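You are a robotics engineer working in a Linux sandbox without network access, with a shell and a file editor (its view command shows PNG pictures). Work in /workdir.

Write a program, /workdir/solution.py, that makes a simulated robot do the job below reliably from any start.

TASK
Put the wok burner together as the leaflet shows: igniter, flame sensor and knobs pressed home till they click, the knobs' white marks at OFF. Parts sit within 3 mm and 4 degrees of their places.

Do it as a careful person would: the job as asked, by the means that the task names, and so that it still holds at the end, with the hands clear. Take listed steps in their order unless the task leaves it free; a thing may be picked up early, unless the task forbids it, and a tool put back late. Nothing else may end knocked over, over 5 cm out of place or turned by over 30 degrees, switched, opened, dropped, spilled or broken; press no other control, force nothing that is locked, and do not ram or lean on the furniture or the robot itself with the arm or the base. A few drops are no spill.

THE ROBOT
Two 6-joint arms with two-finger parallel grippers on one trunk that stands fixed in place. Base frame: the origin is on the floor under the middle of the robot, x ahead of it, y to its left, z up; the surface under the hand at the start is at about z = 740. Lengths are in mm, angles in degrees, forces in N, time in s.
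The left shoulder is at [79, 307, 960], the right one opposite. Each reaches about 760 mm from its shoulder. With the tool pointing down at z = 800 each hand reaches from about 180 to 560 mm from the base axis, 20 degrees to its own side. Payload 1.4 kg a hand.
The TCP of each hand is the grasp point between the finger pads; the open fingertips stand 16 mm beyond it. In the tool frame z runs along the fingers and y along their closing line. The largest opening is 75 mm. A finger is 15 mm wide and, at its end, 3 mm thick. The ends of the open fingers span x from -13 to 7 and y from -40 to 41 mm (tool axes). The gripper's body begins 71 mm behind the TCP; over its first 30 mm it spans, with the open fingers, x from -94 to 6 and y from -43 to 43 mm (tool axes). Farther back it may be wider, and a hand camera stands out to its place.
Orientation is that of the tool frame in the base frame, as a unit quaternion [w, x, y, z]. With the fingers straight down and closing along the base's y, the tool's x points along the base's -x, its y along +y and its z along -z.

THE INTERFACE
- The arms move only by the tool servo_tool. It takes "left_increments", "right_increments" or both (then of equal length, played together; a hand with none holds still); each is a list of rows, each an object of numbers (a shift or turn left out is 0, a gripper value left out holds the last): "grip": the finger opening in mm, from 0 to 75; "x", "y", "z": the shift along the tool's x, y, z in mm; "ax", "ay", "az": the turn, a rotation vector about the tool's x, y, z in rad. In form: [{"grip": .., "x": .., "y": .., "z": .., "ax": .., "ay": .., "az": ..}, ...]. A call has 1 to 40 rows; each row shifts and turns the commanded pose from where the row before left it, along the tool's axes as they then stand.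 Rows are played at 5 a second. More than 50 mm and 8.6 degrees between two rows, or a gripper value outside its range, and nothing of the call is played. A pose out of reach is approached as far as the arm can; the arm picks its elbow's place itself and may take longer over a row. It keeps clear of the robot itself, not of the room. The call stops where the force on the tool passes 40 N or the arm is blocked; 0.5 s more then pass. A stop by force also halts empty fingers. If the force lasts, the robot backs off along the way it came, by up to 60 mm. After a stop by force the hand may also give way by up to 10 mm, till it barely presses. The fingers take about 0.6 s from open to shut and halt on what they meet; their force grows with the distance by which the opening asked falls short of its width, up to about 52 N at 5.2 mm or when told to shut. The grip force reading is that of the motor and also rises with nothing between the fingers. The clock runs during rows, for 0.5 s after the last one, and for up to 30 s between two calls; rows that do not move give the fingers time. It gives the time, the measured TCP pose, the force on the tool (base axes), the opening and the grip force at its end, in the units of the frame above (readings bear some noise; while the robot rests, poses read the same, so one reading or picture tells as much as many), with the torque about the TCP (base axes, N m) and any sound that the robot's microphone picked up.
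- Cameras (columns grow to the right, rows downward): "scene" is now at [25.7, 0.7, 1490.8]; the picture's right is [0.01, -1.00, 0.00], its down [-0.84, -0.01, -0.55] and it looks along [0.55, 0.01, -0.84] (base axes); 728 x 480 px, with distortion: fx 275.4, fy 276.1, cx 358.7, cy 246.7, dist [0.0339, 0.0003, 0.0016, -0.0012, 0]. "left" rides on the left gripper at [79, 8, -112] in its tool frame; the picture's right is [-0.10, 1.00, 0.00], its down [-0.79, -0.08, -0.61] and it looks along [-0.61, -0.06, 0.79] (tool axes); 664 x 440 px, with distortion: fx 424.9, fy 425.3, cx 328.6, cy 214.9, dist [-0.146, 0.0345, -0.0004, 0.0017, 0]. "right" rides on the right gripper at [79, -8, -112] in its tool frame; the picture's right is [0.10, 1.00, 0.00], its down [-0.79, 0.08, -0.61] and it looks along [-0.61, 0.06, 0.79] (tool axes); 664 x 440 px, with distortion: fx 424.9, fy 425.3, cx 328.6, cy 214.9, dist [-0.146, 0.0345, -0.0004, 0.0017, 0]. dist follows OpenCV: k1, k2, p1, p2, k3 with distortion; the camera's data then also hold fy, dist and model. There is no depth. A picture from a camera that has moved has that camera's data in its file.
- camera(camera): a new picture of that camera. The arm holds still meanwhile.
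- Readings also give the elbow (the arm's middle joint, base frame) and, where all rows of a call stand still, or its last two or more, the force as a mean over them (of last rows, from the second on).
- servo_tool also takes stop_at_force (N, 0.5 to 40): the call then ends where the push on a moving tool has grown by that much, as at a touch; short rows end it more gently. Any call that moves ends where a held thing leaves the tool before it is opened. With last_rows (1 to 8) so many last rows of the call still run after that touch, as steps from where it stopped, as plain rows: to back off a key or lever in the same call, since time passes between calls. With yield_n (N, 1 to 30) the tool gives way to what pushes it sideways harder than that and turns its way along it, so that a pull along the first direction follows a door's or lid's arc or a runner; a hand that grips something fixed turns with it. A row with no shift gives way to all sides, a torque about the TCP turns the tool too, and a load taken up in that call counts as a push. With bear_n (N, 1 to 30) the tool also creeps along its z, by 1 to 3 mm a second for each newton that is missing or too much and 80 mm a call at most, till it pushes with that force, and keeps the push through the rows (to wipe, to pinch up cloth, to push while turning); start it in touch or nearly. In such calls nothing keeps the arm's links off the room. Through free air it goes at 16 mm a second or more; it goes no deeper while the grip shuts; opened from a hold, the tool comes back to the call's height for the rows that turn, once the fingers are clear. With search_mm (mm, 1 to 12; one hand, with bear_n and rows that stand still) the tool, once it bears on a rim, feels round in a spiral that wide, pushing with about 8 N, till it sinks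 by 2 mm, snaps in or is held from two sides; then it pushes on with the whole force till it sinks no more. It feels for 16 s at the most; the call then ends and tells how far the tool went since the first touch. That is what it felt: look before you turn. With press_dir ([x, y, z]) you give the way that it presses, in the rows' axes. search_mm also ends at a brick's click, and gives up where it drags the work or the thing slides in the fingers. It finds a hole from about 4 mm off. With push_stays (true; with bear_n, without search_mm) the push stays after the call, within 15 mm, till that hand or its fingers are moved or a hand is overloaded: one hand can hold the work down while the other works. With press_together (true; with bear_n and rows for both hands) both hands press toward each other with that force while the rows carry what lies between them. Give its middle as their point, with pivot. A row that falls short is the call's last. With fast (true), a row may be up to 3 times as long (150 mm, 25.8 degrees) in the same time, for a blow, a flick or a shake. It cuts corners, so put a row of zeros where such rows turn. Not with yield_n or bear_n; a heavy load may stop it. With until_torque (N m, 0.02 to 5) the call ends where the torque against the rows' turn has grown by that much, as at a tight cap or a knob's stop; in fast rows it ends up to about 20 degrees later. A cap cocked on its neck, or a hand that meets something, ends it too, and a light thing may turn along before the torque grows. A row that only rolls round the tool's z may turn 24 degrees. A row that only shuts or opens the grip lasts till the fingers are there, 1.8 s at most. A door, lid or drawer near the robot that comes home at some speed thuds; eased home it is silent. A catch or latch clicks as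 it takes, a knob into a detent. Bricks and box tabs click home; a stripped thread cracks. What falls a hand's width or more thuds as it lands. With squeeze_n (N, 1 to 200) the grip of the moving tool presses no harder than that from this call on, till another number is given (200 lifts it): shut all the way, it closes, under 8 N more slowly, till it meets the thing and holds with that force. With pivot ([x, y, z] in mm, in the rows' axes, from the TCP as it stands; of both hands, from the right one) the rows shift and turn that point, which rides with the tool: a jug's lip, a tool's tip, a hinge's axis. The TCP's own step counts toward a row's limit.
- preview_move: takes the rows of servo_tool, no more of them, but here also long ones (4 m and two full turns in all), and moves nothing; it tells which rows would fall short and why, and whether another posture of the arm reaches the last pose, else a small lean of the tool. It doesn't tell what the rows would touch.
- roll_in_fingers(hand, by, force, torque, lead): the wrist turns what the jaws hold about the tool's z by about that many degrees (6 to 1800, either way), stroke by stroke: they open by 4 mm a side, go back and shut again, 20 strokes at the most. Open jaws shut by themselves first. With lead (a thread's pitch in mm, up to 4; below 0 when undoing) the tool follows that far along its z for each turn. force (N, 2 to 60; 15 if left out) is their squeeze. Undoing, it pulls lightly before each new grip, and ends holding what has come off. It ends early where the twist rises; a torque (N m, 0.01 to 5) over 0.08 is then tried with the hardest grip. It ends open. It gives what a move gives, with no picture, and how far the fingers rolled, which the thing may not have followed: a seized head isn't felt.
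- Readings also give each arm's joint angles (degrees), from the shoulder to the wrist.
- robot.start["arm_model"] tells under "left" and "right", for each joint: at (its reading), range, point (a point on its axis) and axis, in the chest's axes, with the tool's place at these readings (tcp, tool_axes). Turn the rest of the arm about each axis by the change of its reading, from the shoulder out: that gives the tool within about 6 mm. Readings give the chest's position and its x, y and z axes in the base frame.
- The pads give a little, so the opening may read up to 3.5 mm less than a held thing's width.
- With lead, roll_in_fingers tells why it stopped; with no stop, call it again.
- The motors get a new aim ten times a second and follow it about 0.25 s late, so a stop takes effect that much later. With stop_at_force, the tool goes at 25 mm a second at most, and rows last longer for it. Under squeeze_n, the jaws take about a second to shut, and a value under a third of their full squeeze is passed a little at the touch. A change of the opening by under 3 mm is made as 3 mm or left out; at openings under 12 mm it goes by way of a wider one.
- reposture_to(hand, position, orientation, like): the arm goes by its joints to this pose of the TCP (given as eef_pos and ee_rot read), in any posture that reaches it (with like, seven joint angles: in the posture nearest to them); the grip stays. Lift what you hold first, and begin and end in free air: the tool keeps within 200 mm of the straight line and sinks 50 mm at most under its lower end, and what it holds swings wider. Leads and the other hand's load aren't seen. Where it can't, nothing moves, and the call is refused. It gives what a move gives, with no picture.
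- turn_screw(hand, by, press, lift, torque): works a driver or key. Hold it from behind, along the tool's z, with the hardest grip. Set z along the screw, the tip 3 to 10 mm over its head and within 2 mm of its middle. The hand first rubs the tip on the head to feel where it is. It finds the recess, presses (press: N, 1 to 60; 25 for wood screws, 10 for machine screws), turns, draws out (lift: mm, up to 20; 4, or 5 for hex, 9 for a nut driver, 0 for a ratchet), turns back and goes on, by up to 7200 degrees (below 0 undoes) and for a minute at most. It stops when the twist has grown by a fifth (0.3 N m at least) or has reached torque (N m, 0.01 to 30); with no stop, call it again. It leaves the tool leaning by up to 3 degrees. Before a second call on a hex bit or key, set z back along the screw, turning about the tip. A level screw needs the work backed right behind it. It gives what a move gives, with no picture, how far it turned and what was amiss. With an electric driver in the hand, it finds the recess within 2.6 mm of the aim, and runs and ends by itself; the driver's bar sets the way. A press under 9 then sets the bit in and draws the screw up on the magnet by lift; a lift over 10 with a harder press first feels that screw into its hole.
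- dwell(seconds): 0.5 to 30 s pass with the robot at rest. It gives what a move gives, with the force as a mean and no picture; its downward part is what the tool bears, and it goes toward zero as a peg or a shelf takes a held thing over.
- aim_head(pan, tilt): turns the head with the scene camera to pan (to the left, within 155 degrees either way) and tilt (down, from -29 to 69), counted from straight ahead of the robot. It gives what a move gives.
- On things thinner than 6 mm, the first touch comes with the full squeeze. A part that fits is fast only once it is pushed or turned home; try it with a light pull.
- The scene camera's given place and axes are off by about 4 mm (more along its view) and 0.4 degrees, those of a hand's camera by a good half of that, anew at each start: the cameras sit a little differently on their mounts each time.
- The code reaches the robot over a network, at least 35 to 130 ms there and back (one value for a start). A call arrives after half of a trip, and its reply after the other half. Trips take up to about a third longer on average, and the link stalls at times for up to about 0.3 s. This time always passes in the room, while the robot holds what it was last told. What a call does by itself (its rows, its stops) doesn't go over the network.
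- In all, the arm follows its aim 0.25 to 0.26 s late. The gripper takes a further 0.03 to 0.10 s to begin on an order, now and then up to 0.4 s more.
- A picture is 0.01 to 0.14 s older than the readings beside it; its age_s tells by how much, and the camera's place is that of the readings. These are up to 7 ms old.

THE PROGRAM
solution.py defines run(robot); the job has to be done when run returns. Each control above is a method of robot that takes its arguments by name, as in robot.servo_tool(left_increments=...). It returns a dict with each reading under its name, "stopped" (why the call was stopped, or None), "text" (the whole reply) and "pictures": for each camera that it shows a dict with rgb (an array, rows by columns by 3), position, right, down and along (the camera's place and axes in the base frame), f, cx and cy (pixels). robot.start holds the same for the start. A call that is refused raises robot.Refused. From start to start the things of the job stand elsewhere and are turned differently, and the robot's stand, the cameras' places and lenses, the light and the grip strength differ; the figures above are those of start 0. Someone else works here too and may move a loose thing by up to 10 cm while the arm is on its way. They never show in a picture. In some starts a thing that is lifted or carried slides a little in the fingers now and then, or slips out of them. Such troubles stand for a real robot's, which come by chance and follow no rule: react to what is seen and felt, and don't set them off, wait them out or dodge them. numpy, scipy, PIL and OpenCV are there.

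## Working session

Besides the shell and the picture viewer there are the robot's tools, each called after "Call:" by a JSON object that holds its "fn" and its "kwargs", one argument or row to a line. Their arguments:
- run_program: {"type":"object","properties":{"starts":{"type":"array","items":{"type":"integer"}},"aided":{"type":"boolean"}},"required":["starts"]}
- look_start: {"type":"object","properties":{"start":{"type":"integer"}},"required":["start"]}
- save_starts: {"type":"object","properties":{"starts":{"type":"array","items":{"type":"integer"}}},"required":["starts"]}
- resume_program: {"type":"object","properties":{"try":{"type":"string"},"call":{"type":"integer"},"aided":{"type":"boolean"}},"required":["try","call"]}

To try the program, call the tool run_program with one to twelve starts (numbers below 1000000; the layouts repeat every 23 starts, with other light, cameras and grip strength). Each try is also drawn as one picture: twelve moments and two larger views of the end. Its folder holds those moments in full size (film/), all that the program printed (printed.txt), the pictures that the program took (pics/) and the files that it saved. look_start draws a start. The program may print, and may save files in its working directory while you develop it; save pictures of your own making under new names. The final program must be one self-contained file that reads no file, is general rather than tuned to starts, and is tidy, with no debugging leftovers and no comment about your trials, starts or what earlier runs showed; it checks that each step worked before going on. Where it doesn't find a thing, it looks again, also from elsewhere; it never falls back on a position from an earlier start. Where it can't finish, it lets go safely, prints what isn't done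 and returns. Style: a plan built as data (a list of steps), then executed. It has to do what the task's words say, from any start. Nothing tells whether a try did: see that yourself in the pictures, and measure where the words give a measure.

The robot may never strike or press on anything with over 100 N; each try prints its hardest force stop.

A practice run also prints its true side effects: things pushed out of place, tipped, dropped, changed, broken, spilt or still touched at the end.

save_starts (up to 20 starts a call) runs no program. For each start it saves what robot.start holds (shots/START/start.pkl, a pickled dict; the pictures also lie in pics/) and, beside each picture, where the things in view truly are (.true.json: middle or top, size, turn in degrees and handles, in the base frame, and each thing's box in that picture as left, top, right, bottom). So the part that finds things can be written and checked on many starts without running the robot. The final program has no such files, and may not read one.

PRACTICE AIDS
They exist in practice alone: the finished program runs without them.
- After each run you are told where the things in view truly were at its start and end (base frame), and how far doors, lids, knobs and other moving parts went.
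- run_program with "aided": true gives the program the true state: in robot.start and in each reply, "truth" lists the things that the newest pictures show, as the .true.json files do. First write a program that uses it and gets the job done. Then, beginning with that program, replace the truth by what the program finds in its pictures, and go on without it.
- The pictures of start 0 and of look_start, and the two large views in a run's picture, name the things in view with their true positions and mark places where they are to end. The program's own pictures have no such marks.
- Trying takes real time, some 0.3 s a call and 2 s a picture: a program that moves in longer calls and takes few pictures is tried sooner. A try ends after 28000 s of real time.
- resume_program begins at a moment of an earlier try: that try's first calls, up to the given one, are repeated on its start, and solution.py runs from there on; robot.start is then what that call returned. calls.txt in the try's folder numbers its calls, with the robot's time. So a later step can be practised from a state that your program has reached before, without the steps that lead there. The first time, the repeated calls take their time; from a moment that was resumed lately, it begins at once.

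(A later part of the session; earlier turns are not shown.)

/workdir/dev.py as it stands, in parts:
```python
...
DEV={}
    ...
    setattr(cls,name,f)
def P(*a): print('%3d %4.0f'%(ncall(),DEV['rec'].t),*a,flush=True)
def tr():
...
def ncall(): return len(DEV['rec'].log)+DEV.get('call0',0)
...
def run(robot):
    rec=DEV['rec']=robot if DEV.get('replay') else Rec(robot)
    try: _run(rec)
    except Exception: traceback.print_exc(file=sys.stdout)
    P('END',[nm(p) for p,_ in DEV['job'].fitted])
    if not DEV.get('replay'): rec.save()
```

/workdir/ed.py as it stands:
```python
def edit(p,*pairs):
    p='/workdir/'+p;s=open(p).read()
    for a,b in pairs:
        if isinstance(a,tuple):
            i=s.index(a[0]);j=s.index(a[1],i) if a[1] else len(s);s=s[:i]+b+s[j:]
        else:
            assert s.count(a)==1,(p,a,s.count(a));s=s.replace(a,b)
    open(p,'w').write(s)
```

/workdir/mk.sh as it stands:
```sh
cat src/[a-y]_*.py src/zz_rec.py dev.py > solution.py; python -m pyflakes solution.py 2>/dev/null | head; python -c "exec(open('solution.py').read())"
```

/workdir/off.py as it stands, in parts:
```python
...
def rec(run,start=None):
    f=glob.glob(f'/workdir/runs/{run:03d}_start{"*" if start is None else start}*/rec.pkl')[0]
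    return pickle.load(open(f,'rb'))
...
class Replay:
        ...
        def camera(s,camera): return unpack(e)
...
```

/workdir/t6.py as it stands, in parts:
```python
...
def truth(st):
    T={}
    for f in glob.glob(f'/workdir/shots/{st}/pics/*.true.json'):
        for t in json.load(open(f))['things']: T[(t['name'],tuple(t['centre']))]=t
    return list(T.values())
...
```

Call:
{"fn": "resume_program", "kwargs": {
  "try": "019_start1",
  "call": 505,
  "aided": true
}}

```text
start 1: the program ran to its end; ended at 940 s after 55 calls; force stops 0; side effects: none; picture: runs/020_start1/film.png
truly, at the start (base frame, mm): wok burner base middle [605.0, -4.0, 783.0], turned -93.0 degrees; burner body middle [535.0, 261.0, 762.0], turned -90.0 degrees; outer crown middle [375.0, 260.0, 752.0], turned -90.0 degrees; outer cap ring middle [454.0, 383.0, 750.0], turned -90.0 degrees; inner crown middle [564.0, 396.0, 758.0], turned -90.0 degrees; inner cap middle [339.0, 395.0, 751.0], turned -90.0 degrees; pan support middle [410.0, -248.0, 777.0], turned -90.0 degrees; pan support middle [410.0, -368.0, 777.0], turned -90.0 degrees; pan support middle [485.0, -248.0, 777.0], turned -90.0 degrees; pan support middle [485.0, -368.0, 777.0], turned -90.0 degrees; igniter pin middle [340.0, -245.0, 765.0], turned -90.0 degrees; flame sensor middle [340.0, -345.0, 765.0], turned -90.0 degrees; gas knob middle [561.0, -288.0, 759.0], turned -119.0 degrees; gas knob middle [648.0, -298.0, 755.0], turned -134.0 degrees; burner parts tray middle [445.0, -305.0, 750.0], turned -90.0 degrees; burner parts tray middle [449.0, 315.0, 745.0], turned -90.0 degrees
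truly, at the end (base frame, mm): wok burner base middle [604.0, -4.0, 783.0], turned -93.0 degrees; burner body middle [634.0, -6.0, 828.0], turned -121.0 degrees; outer crown middle [634.0, -6.0, 834.0], turned -101.0 degrees; outer cap ring middle [633.0, -6.0, 842.0], turned -149.0 degrees; inner crown middle [633.0, -5.0, 840.0], turned -135.0 degrees; inner cap middle [632.0, -5.0, 854.0], turned -150.0 degrees; pan support middle [578.0, 55.0, 843.0], turned 132.0 degrees; pan support middle [695.0, 50.0, 843.0], turned 42.0 degrees; pan support middle [573.0, -62.0, 843.0], turned -137.0 degrees; pan support middle [690.0, -67.0, 843.0], turned -47.0 degrees; igniter pin middle [637.0, 66.0, 831.0], turned -30.0 degrees; flame sensor middle [631.0, -78.0, 831.0], turned -107.0 degrees; gas knob middle [497.0, 56.0, 829.0], turned -94.0 degrees; gas knob middle [492.0, -54.0, 829.0], turned -92.0 degrees; burner parts tray middle [450.0, 315.0, 745.0], turned -90.0 degrees; burner parts tray middle [445.0, -305.0, 750.0], turned -90.0 degrees
 1.1,  -2. ])) (array([378., -73., 824.]), array([-13.3,   0.2,  -6.8])) [([419.0, 5.0, 783.0], -93.0, 0)]
535  893     drag (array([398.,  80., 839.]), array([-22.6,   3.3,   0. ])) (array([395., -74., 823.]), array([-23.8,  -2.3,   0.6])) [([436.0, 4.0, 783.0], -93.0, 0)]
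536  895     drag (array([422.,  79., 840.]), array([-15.4,   1.3,  -5.4])) (array([419., -75., 823.]), array([-15.2,   2.2,  -6. ])) [([460.0, 3.0, 783.0], -92.0, 0)]
537  897     drag (array([450.,  79., 841.]), array([-11.7,  -0.2,  -6.5])) (array([446., -76., 824.]), array([-13.4,   0.8,  -6. ])) [([488.0, 2.0, 783.0], -93.0, 0)]
538  900     drag (array([472.,  77., 842.]), array([-20.1,   1.6,  -7.7])) (array([470., -77., 824.]), array([-14. ,   0.2,  -5.2])) [([510.0, 1.0, 783.0], -92.0, 0)]
539  902     drag (array([496.,  76., 841.]), array([-12.4,  -0.1,  -4.9])) (array([492., -78., 824.]), array([-13.8,   1.2,  -5. ])) [([533.0, 0.0, 783.0], -92.0, 0)]
540  904     drag (array([515.,  76., 841.]), array([-20.1,   3.9,  -2.1])) (array([511., -79., 824.]), array([-21.8,  -1.3,  -2.8])) [([551.0, -1.0, 783.0], -93.0, 0)]
541  906     drag (array([533.,  75., 842.]), array([-19.1,   2.5,  -3.2])) (array([528., -80., 824.]), array([-19.6,  -0.1,  -4.1])) [([569.0, -2.0, 783.0], -93.0, 0)]
542  908     drag (array([557.,  73., 842.]), array([-23.6,   4.3,  -5.2])) (array([554., -82., 824.]), array([-26.9,  -2.4,  -4.1])) [([593.0, -4.0, 783.0], -92.0, 0)]
543  911     drag (array([568.,  72., 842.]), array([-18.7,   3.8,  -2.1])) (array([565., -82., 824.]), array([-20.4,  -0.4,  -4.3])) [([604.0, -4.0, 783.0], -93.0, 0)]
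544  913     drag (array([563.,  70., 839.]), array([-7.4,  1.5,  0.4])) (array([559., -80., 822.]), array([3. , 1.5, 0.6])) [([604.0, -4.0, 783.0], -93.0, 0)]
545  913    look l f0.92 base0.78 igner0.90 panrt0.91 outwn0.88 knoob0.90 knoob0.77
546  913    look r f0.89 base0.81 flaor0.66 panrt0.91 outwn0.86 knoob0.69 knoob0.90
546  913   dragged [603.9  12.2 739.9] tilt 0.3 yaw -90.9
553  922    look l f0.82 tray0.62 base0.85 igner0.60 panrt0.88 panrt0.91 panrt0.96 outwn0.90 innap0.76 outng0.65 burdy0.87 knoob0.92 knoob0.80
558  928    look r f0.72 base0.79 flaor0.82 panrt0.79 panrt0.94 panrt0.91 panrt0.38 outwn0.77 innap0.59 burdy0.87 knoob0.87 knoob0.89
558  928   slid [603.4  12.3 740. ] tilt 0.2 yaw -90.8
The burner is put together.
560  940 END ['igner', 'flaor', 'burdy', 'outwn', 'outng', 'innwn', 'innap', 'panrt', 'panrt', 'panrt', 'panrt', 'knoob', 'knoob']
```

```bash
cd /workdir && python - <<'E'
from ed import edit
edit('dev.py',("def P(*a): print('%3d %4.0f'%(ncall(),DEV['rec'].t),*a,flush=True)","""import builtins
def P(*a):
    if 'f' not in DEV: DEV['f']=sys.stdout if DEV.get('replay') else open('log.txt','w')
    builtins.print('%3d %4.0f'%(ncall(),DEV['rec'].t),*a,flush=True,file=DEV['f'])
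def print(*a,**k): P('!!',*a);DEV.get('replay') or builtins.print(ncall(),*[str(x)[:110] for x in a],**k)"""),
("    P('END',","    if not DEV.get('replay') and 'truth' in rec.start: rec.camera(camera='scene')\n    P('END',"))
E
bash mk.sh
```

```text
(no output)
```

Call:
{"fn": "run_program", "kwargs": {
  "starts": [46,48,50,55,60,66,68,51],
  "aided": true
}}

```text
start 46: the program ran to its end; ended at 1058 s after 657 calls; force stops 0; side effects: none; picture: runs/021_start46/film.png
truly, at the start (base frame, mm): wok burner base middle [607.0, -52.0, 783.0], turned -99.0 degrees; burner body middle [580.0, 212.0, 762.0], turned -89.0 degrees; outer crown middle [420.0, 209.0, 752.0], turned -89.0 degrees; outer cap ring middle [497.0, 333.0, 750.0], turned -89.0 degrees; inner crown middle [607.0, 347.0, 758.0], turned -89.0 degrees; inner cap middle [382.0, 343.0, 751.0], turned -89.0 degrees; pan support middle [449.0, -300.0, 777.0], turned -91.0 degrees; pan support middle [448.0, -419.0, 777.0], turned -91.0 degrees; pan support middle [524.0, -300.0, 777.0], turned -91.0 degrees; pan support middle [523.0, -420.0, 777.0], turned -91.0 degrees; igniter pin middle [379.0, -296.0, 765.0], turned -91.0 degrees; flame sensor middle [378.0, -396.0, 765.0], turned -91.0 degrees; gas knob middle [787.0, -281.0, 755.0], turned 121.0 degrees; gas knob middle [599.0, -445.0, 759.0], turned 145.0 degrees; burner parts tray middle [494.0, 265.0, 745.0], turned -89.0 degrees; burner parts tray middle [483.0, -357.0, 750.0], turned -91.0 degrees
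truly, at the end (base frame, mm): wok burner base middle [605.0, -50.0, 783.0], turned -99.0 degrees; burner body middle [634.0, -54.0, 828.0], turned -127.0 degrees; outer crown middle [634.0, -53.0, 834.0], turned -138.0 degrees; outer cap ring middle [633.0, -52.0, 842.0], turned -155.0 degrees; inner crown middle [634.0, -53.0, 840.0], turned -142.0 degrees; inner cap middle [633.0, -53.0, 854.0], turned -142.0 degrees; pan support middle [586.0, 13.0, 843.0], turned 126.0 degrees; pan support middle [701.0, -6.0, 843.0], turned 36.0 degrees; pan support middle [568.0, -103.0, 843.0], turned -144.0 degrees; pan support middle [683.0, -121.0, 843.0], turned -53.0 degrees; igniter pin middle [647.0, 17.0, 831.0], turned -67.0 degrees; flame sensor middle [623.0, -125.0, 831.0], turned -57.0 degrees; gas knob middle [787.0, -281.0, 755.0], turned 121.0 degrees; gas knob middle [506.0, 22.0, 829.0], turned -101.0 degrees; burner parts tray middle [483.0, -357.0, 750.0], turned -91.0 degrees; burner parts tray middle [494.0, 265.0, 745.0], turned -89.0 degrees
265 Trying to fit the outer crown: it does not go in.
605 Trying to fit the knob: it is out of reach.
605 Trying to fit the knob: it is out of reach.
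605 Trying to fit the knob: it is out of reach.
605 Trying to fit the knob: it is out of reach.
605 Trying to fit the knob: it is out of reach.
656 Not done: fit the knob

start 48: the program ran to its end; ended at 1122 s after 673 calls; force stops 0; side effects: none; picture: runs/021_start48/film.png
truly, at the start (base frame, mm): wok burner base middle [612.0, -5.0, 783.0], turned -97.0 degrees; burner body middle [579.0, 262.0, 762.0], turned -89.0 degrees; outer crown middle [419.0, 261.0, 752.0], turned -89.0 degrees; outer cap ring middle [498.0, 385.0, 750.0], turned -89.0 degrees; inner crown middle [608.0, 398.0, 758.0], turned -89.0 degrees; inner cap middle [383.0, 396.0, 751.0], turned -89.0 degrees; pan support middle [460.0, -248.0, 777.0], turned -90.0 degrees; pan support middle [460.0, -368.0, 777.0], turned -90.0 degrees; pan support middle [535.0, -248.0, 777.0], turned -90.0 degrees; pan support middle [535.0, -368.0, 777.0], turned -90.0 degrees; igniter pin middle [390.0, -245.0, 765.0], turned -90.0 degrees; flame sensor middle [390.0, -345.0, 765.0], turned -90.0 degrees; gas knob middle [693.0, -283.0, 755.0], turned -151.0 degrees; gas knob middle [630.0, -385.0, 759.0], turned -167.0 degrees; burner parts tray middle [494.0, 317.0, 745.0], turned -89.0 degrees; burner parts tray middle [495.0, -305.0, 750.0], turned -90.0 degrees
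truly, at the end (base frame, mm): wok burner base middle [609.0, -5.0, 783.0], turned -98.0 degrees; burner body middle [638.0, -8.0, 828.0], turned -113.0 degrees; outer crown middle [638.0, -8.0, 834.0], turned -73.0 degrees; outer cap ring middle [638.0, -8.0, 842.0], turned -144.0 degrees; inner crown middle [638.0, -8.0, 840.0], turned -157.0 degrees; inner cap middle [638.0, -8.0, 854.0], turned -142.0 degrees; pan support middle [589.0, 57.0, 843.0], turned 127.0 degrees; pan support middle [705.0, 41.0, 843.0], turned 38.0 degrees; pan support middle [573.0, -59.0, 843.0], turned -142.0 degrees; pan support middle [689.0, -75.0, 843.0], turned -51.0 degrees; igniter pin middle [649.0, 63.0, 831.0], turned -85.0 degrees; flame sensor middle [629.0, -80.0, 831.0], turned -114.0 degrees; gas knob middle [508.0, 65.0, 829.0], turned -97.0 degrees; gas knob middle [493.0, -44.0, 829.0], turned -99.0 degrees; burner parts tray middle [494.0, 317.0, 745.0], turned -89.0 degrees; burner parts tray middle [495.0, -305.0, 750.0], turned -90.0 degrees
258 Trying to fit the outer crown: it does not go in.
672 The burner is put together.

start 50: the program ran to its end; ended at 1910 s after 899 calls; force stops 0; side effects: none; picture: runs/021_start50/film.png
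truly, at the start (base frame, mm): wok burner base middle [625.0, 51.0, 783.0], turned 177.0 degrees; burner body middle [580.0, 300.0, 762.0], turned -90.0 degrees; outer crown middle [420.0, 300.0, 752.0], turned -90.0 degrees; outer cap ring middle [500.0, 423.0, 750.0], turned -90.0 degrees; inner crown middle [610.0, 435.0, 758.0], turned -90.0 degrees; inner cap middle [385.0, 435.0, 751.0], turned -90.0 degrees; pan support middle [460.0, -198.0, 777.0], turned -90.0 degrees; pan support middle [460.0, -318.0, 777.0], turned -90.0 degrees; pan support middle [535.0, -198.0, 777.0], turned -90.0 degrees; pan support middle [535.0, -318.0, 777.0], turned -90.0 degrees; igniter pin middle [390.0, -195.0, 765.0], turned -90.0 degrees; flame sensor middle [390.0, -295.0, 765.0], turned -90.0 degrees; gas knob middle [622.0, -210.0, 759.0], turned 42.0 degrees; gas knob middle [731.0, -224.0, 755.0], turned 60.0 degrees; burner parts tray middle [495.0, 355.0, 745.0], turned -90.0 degrees; burner parts tray middle [495.0, -255.0, 750.0], turned -90.0 degrees
truly, at the end (base frame, mm): wok burner base middle [616.0, 60.0, 783.0], turned 179.0 degrees; burner body middle [615.0, 31.0, 828.0], turned -106.0 degrees; outer crown middle [614.0, 30.0, 834.0], turned -88.0 degrees; outer cap ring middle [614.0, 30.0, 842.0], turned -150.0 degrees; inner crown middle [614.0, 31.0, 840.0], turned -136.0 degrees; inner cap middle [614.0, 31.0, 861.0], turned 77.0 degrees; pan support middle [558.0, 90.0, 843.0], turned 134.0 degrees; pan support middle [675.0, 88.0, 843.0], turned 44.0 degrees; pan support middle [672.0, -30.0, 843.0], turned -46.0 degrees; pan support middle [532.0, -292.0, 767.0], turned -94.0 degrees; flame sensor middle [544.0, 32.0, 831.0], turned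 -59.0 degrees; gas knob middle [622.0, -210.0, 759.0], turned 42.0 degrees; gas knob middle [731.0, -224.0, 755.0], turned 60.0 degrees; burner parts tray middle [495.0, 354.0, 745.0], turned -90.0 degrees; burner parts tray middle [495.0, -255.0, 750.0], turned -90.0 degrees
79 Trying to fit the igniter: it is not where it was.
94 Trying to fit the igniter: it is not where it was.
110 Trying to fit the igniter: it is not where it was.
304 Trying to fit the inner cap: a move was stopped in row 7 (left hand): the held thing left the tool; the comman
495 Trying to fit the pan support: it does not go in.
503 Trying to fit the pan support: it is not where it was.
668 Trying to fit the pan support: the pan support is nowhere to be seen.
714 Trying to fit the pan support: the pan support is nowhere to be seen.
760 Trying to fit the pan support: the pan support is nowhere to be seen.
806 Trying to fit the pan support: the pan support is nowhere to be seen.
852 Trying to fit the pan support: the pan support is nowhere to be seen.
898 Not done: fit the pan support, fit the knob, fit the knob

start 55: the program ran to its end; ended at 1399 s after 688 calls; force stops 0; side effects: wok support on the floor; picture: runs/021_start55/film.png
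truly, at the start (base frame, mm): wok burner base middle [626.0, 46.0, 783.0], turned -87.0 degrees; burner body middle [592.0, 315.0, 762.0], turned -83.0 degrees; outer crown middle [434.0, 295.0, 752.0], turned -83.0 degrees; outer cap ring middle [498.0, 427.0, 750.0], turned -83.0 degrees; inner crown middle [605.0, 452.0, 758.0], turned -83.0 degrees; inner cap middle [382.0, 424.0, 751.0], turned -83.0 degrees; pan support middle [460.0, -198.0, 777.0], turned -90.0 degrees; pan support middle [460.0, -318.0, 777.0], turned -90.0 degrees; pan support middle [535.0, -198.0, 777.0], turned -90.0 degrees; pan support middle [535.0, -318.0, 777.0], turned -90.0 degrees; igniter pin middle [390.0, -195.0, 765.0], turned -90.0 degrees; flame sensor middle [390.0, -295.0, 765.0], turned -90.0 degrees; gas knob middle [621.0, -160.0, 759.0], turned -42.0 degrees; gas knob middle [701.0, -264.0, 755.0], turned 93.0 degrees; burner parts tray middle [501.0, 359.0, 745.0], turned -83.0 degrees; burner parts tray middle [495.0, -255.0, 750.0], turned -90.0 degrees
truly, at the end (base frame, mm): wok burner base middle [629.0, 43.0, 783.0], turned -87.0 degrees; burner body middle [658.0, 46.0, 828.0], turned -137.0 degrees; outer crown middle [658.0, 46.0, 834.0], turned -58.0 degrees; outer cap ring middle [657.0, 46.0, 842.0], turned -129.0 degrees; inner crown middle [658.0, 46.0, 840.0], turned -122.0 degrees; inner cap middle [658.0, 44.0, 861.0], turned 46.0 degrees; pan support middle [714.0, 107.0, 843.0], turned 47.0 degrees; pan support middle [507.0, -197.0, 760.0], turned -89.0 degrees; pan support middle [535.0, -318.0, 777.0], turned -90.0 degrees; igniter pin middle [655.0, 117.0, 831.0], turned -55.0 degrees; flame sensor middle [663.0, -27.0, 831.0],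 turned -54.0 degrees; gas knob middle [621.0, -161.0, 759.0], turned -44.0 degrees; gas knob middle [701.0, -264.0, 755.0], turned 93.0 degrees; burner parts tray middle [501.0, 359.0, 745.0], turned -83.0 degrees; burner parts tray middle [495.0, -255.0, 750.0], turned -90.0 degrees
86 Trying to fit the igniter: it is not where it was.
107 Trying to fit the igniter: it is not where it was.
123 Trying to fit the igniter: it is not where it was.
143 Trying to fit the igniter: it is not where it was.
296 Trying to fit the outer cap ring: a move was stopped in row 5 (left hand): the held thing left the tool; the c
372 Trying to fit the inner cap: a move was stopped in row 8 (left hand): the held thing left the tool; the comman
417 Trying to fit the pan support: a move was stopped in row 4 (right hand): the held thing left the tool; the com
503 Trying to fit the pan support: a move was stopped in row 5 (left hand): the held thing left the tool; the comm
546 Trying to fit the pan support: the hand is held up.
554 Trying to fit the pan support: it is not where it was.
614 Trying to fit the pan support: the pan support is nowhere to be seen.
634 Trying to fit the pan support: it is out of reach.
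687 Not done: fit the pan support, fit the pan support, fit the pan support, fit the knob, fit the knob

start 60: the program ran to its end; ended at 1746 s after 863 calls; force stops 0; side effects: wok support on the floor; picture: runs/021_start60/film.png
truly, at the start (base frame, mm): wok burner base middle [639.0, 49.0, 783.0], turned -91.0 degrees; burner body middle [596.0, 289.0, 762.0], turned -96.0 degrees; outer crown middle [437.0, 305.0, 752.0], turned -96.0 degrees; outer cap ring middle [528.0, 420.0, 750.0], turned -96.0 degrees; inner crown middle [639.0, 421.0, 758.0], turned -96.0 degrees; inner cap middle [415.0, 443.0, 751.0], turned -96.0 degrees; pan support middle [460.0, -198.0, 777.0], turned -90.0 degrees; pan support middle [460.0, -318.0, 777.0], turned -90.0 degrees; pan support middle [535.0, -198.0, 777.0], turned -90.0 degrees; pan support middle [535.0, -318.0, 777.0], turned -90.0 degrees; igniter pin middle [390.0, -195.0, 765.0], turned -90.0 degrees; flame sensor middle [390.0, -295.0, 765.0], turned -90.0 degrees; gas knob middle [700.0, -280.0, 755.0], turned 119.0 degrees; gas knob middle [600.0, -263.0, 759.0], turned 19.0 degrees; burner parts tray middle [517.0, 353.0, 745.0], turned -96.0 degrees; burner parts tray middle [495.0, -255.0, 750.0], turned -90.0 degrees
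truly, at the end (base frame, mm): wok burner base middle [637.0, 47.0, 783.0], turned -91.0 degrees; burner body middle [666.0, 47.0, 828.0], turned -140.0 degrees; outer crown middle [666.0, 47.0, 834.0], turned -91.0 degrees; outer cap ring middle [665.0, 47.0, 842.0], turned -135.0 degrees; inner crown middle [666.0, 47.0, 840.0], turned -154.0 degrees; inner cap middle [665.0, 47.0, 854.0], turned -154.0 degrees; pan support middle [610.0, 106.0, 843.0], turned 134.0 degrees; pan support middle [725.0, -13.0, 843.0], turned -45.0 degrees; pan support middle [-243.0, 256.0, 6.0], turned -150.0 degrees; pan support middle [726.0, 104.0, 843.0], turned 44.0 degrees; igniter pin middle [669.0, 118.0, 831.0], turned -73.0 degrees; flame sensor middle [666.0, -25.0, 831.0], turned -58.0 degrees; gas knob middle [700.0, -280.0, 755.0], turned 119.0 degrees; gas knob middle [600.0, -263.0, 759.0], turned 19.0 degrees; burner parts tray middle [517.0, 353.0, 745.0], turned -96.0 degrees; burner parts tray middle [495.0, -255.0, 750.0], turned -90.0 degrees
199 Trying to fit the outer cap ring: it is not where it was.
448 Trying to fit the pan support: the hand is held up.
456 Trying to fit the pan support: it is not where it was.
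631 Trying to fit the pan support: the pan support is nowhere to be seen.
677 Trying to fit the pan support: the pan support is nowhere to be seen.
723 Trying to fit the pan support: the pan support is nowhere to be seen.
769 Trying to fit the pan support: the pan support is nowhere to be seen.
815 Trying to fit the pan support: the pan support is nowhere to be seen.
862 Not done: fit the pan support, fit the knob, fit the knob

start 66: the program ran to its end; ended at 1492 s after 808 calls; force stops 0; side effects: none; picture: runs/021_start66/film.png
truly, at the start (base frame, mm): wok burner base middle [606.0, 150.0, 783.0], turned -93.0 degrees; burner body middle [572.0, 395.0, 762.0], turned -90.0 degrees; outer crown middle [412.0, 395.0, 752.0], turned -90.0 degrees; outer cap ring middle [493.0, 518.0, 750.0], turned -90.0 degrees; inner crown middle [603.0, 530.0, 758.0], turned -90.0 degrees; inner cap middle [378.0, 530.0, 751.0], turned -90.0 degrees; pan support middle [460.0, -98.0, 777.0], turned -90.0 degrees; pan support middle [460.0, -218.0, 777.0], turned -90.0 degrees; pan support middle [535.0, -98.0, 777.0], turned -90.0 degrees; pan support middle [535.0, -218.0, 777.0], turned -90.0 degrees; igniter pin middle [390.0, -95.0, 765.0], turned -90.0 degrees; flame sensor middle [390.0, -195.0, 765.0], turned -90.0 degrees; gas knob middle [627.0, -132.0, 759.0], turned -12.0 degrees; gas knob middle [754.0, -211.0, 755.0], turned 7.0 degrees; burner parts tray middle [487.0, 450.0, 745.0], turned -90.0 degrees; burner parts tray middle [495.0, -155.0, 750.0], turned -90.0 degrees
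truly, at the end (base frame, mm): wok burner base middle [604.0, 146.0, 783.0], turned -95.0 degrees; burner body middle [633.0, 143.0, 828.0], turned -125.0 degrees; outer crown middle [632.0, 143.0, 834.0], turned -119.0 degrees; outer cap ring middle [631.0, 143.0, 842.0], turned -137.0 degrees; inner crown middle [632.0, 143.0, 840.0], turned -154.0 degrees; inner cap middle [632.0, 143.0, 854.0], turned -140.0 degrees; pan support middle [697.0, 197.0, 843.0], turned 40.0 degrees; pan support middle [580.0, 206.0, 843.0], turned 130.0 degrees; pan support middle [687.0, 79.0, 843.0], turned -48.0 degrees; pan support middle [571.0, 90.0, 843.0], turned -139.0 degrees; igniter pin middle [640.0, 215.0, 831.0], turned -50.0 degrees; flame sensor middle [628.0, 71.0, 831.0], turned -65.0 degrees; gas knob middle [499.0, 209.0, 829.0], turned -93.0 degrees; gas knob middle [490.0, 100.0, 829.0], turned -95.0 degrees; burner parts tray middle [487.0, 450.0, 745.0], turned -90.0 degrees; burner parts tray middle [495.0, -155.0, 750.0], turned -90.0 degrees
83 Trying to fit the igniter: it is not where it was.
101 Trying to fit the igniter: it is not where it was.
118 Trying to fit the igniter: it is not where it was.
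134 Trying to fit the igniter: it is not where it was.
703 Trying to fit the knob: the hand is held up.
712 Trying to fit the knob: it is not where it was.
807 The burner is put together.

start 68: the program ran to its end; ended at 571 s after 323 calls; force stops 0; side effects: none; picture: runs/021_start68/film.png
truly, at the start (base frame, mm): wok burner base middle [658.0, 53.0, 783.0], turned 5.0 degrees; burner body middle [593.0, 302.0, 762.0], turned -90.0 degrees; outer crown middle [433.0, 301.0, 752.0], turned -90.0 degrees; outer cap ring middle [512.0, 425.0, 750.0], turned -90.0 degrees; inner crown middle [622.0, 438.0, 758.0], turned -90.0 degrees; inner cap middle [397.0, 436.0, 751.0], turned -90.0 degrees; pan support middle [460.0, -198.0, 777.0], turned -90.0 degrees; pan support middle [460.0, -318.0, 777.0], turned -90.0 degrees; pan support middle [535.0, -198.0, 777.0], turned -90.0 degrees; pan support middle [535.0, -318.0, 777.0], turned -90.0 degrees; igniter pin middle [390.0, -195.0, 765.0], turned -90.0 degrees; flame sensor middle [390.0, -295.0, 765.0], turned -90.0 degrees; gas knob middle [624.0, -154.0, 759.0], turned 19.0 degrees; gas knob middle [608.0, -241.0, 759.0], turned -40.0 degrees; burner parts tray middle [495.0, -255.0, 750.0], turned -90.0 degrees; burner parts tray middle [508.0, 357.0, 745.0], turned -90.0 degrees
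truly, at the end (base frame, mm): wok burner base middle [647.0, 51.0, 783.0], turned 3.0 degrees; burner body middle [644.0, 81.0, 828.0], turned -132.0 degrees; outer crown middle [643.0, 81.0, 834.0], turned -114.0 degrees; outer cap ring middle [642.0, 81.0, 842.0], turned -147.0 degrees; inner crown middle [643.0, 81.0, 840.0], turned -100.0 degrees; inner cap middle [397.0, 436.0, 751.0], turned -90.0 degrees; pan support middle [460.0, -198.0, 777.0], turned -90.0 degrees; pan support middle [460.0, -318.0, 777.0], turned -90.0 degrees; pan support middle [535.0, -198.0, 777.0], turned -90.0 degrees; pan support middle [535.0, -318.0, 777.0], turned -90.0 degrees; igniter pin middle [573.0, 77.0, 831.0], turned -72.0 degrees; gas knob middle [624.0, -154.0, 759.0], turned 19.0 degrees; gas knob middle [608.0, -241.0, 759.0], turned -40.0 degrees; burner parts tray middle [508.0, 357.0, 745.0], turned -90.0 degrees; burner parts tray middle [495.0, -255.0, 750.0], turned -90.0 degrees
270 Trying to fit the inner cap: it is out of reach.
270 Trying to fit the inner cap: it is out of reach.
270 Trying to fit the inner cap: it is out of reach.
270 Trying to fit the inner cap: it is out of reach.
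270 Trying to fit the inner cap: it is out of reach.
322 Not done: fit the inner cap, fit the pan support, fit the pan support, fit the pan support, fit the pan suppor

start 51: the program ran to its end; ended at 1976 s after 1012 calls; force stops 0; side effects: none; picture: runs/021_start51/film.png
truly, at the start (base frame, mm): wok burner base middle [642.0, 55.0, 783.0], turned -92.0 degrees; burner body middle [583.0, 303.0, 762.0], turned -92.0 degrees; outer crown middle [423.0, 310.0, 752.0], turned -92.0 degrees; outer cap ring middle [508.0, 430.0, 750.0], turned -92.0 degrees; inner crown middle [618.0, 437.0, 758.0], turned -92.0 degrees; inner cap middle [394.0, 446.0, 751.0], turned -92.0 degrees; pan support middle [448.0, -193.0, 777.0], turned -88.0 degrees; pan support middle [453.0, -313.0, 777.0], turned -88.0 degrees; pan support middle [523.0, -190.0, 777.0], turned -88.0 degrees; pan support middle [528.0, -310.0, 777.0], turned -88.0 degrees; igniter pin middle [378.0, -193.0, 765.0], turned -88.0 degrees; flame sensor middle [382.0, -293.0, 765.0], turned -88.0 degrees; gas knob middle [693.0, -185.0, 755.0], turned 18.0 degrees; gas knob middle [622.0, -312.0, 759.0], turned 88.0 degrees; burner parts tray middle [500.0, 362.0, 745.0], turned -92.0 degrees; burner parts tray middle [486.0, -249.0, 750.0], turned -88.0 degrees
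truly, at the end (base frame, mm): wok burner base middle [639.0, 54.0, 783.0], turned -92.0 degrees; burner body middle [668.0, 53.0, 828.0], turned -167.0 degrees; outer crown middle [667.0, 53.0, 834.0], turned -89.0 degrees; outer cap ring middle [654.0, 73.0, 858.0], turned -169.0 degrees; inner crown middle [667.0, 53.0, 840.0], turned -150.0 degrees; inner cap middle [666.0, 53.0, 854.0], turned -153.0 degrees; pan support middle [724.0, -8.0, 843.0], turned -47.0 degrees; pan support middle [729.0, 111.0, 845.0], turned 43.0 degrees; pan support middle [580.0, 53.0, 816.0], turned -122.0 degrees; pan support middle [612.0, 114.0, 843.0], turned 133.0 degrees; igniter pin middle [671.0, 125.0, 831.0], turned -73.0 degrees; flame sensor middle [666.0, -19.0, 831.0], turned -56.0 degrees; gas knob middle [693.0, -185.0, 755.0], turned 18.0 degrees; gas knob middle [622.0, -312.0, 759.0], turned 88.0 degrees; burner parts tray middle [500.0, 362.0, 745.0], turned -92.0 degrees; burner parts tray middle [485.0, -249.0, 750.0], turned -88.0 degrees
472 Trying to fit the pan support: the hand does not get there.
486 Trying to fit the pan support: a move was stopped in row 4 (right hand): the held thing left the tool; the com
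613 Trying to fit the pan support: the hand does not get there.
776 Trying to fit the pan support: the pan support is nowhere to be seen.
822 Trying to fit the pan support: the pan support is nowhere to be seen.
868 Trying to fit the pan support: the pan support is nowhere to be seen.
914 Trying to fit the pan support: the pan support is nowhere to be seen.
960 Trying to fit the pan support: the pan support is nowhere to be seen.
1011 Not done: fit the pan support, fit the knob, fit the knob
```

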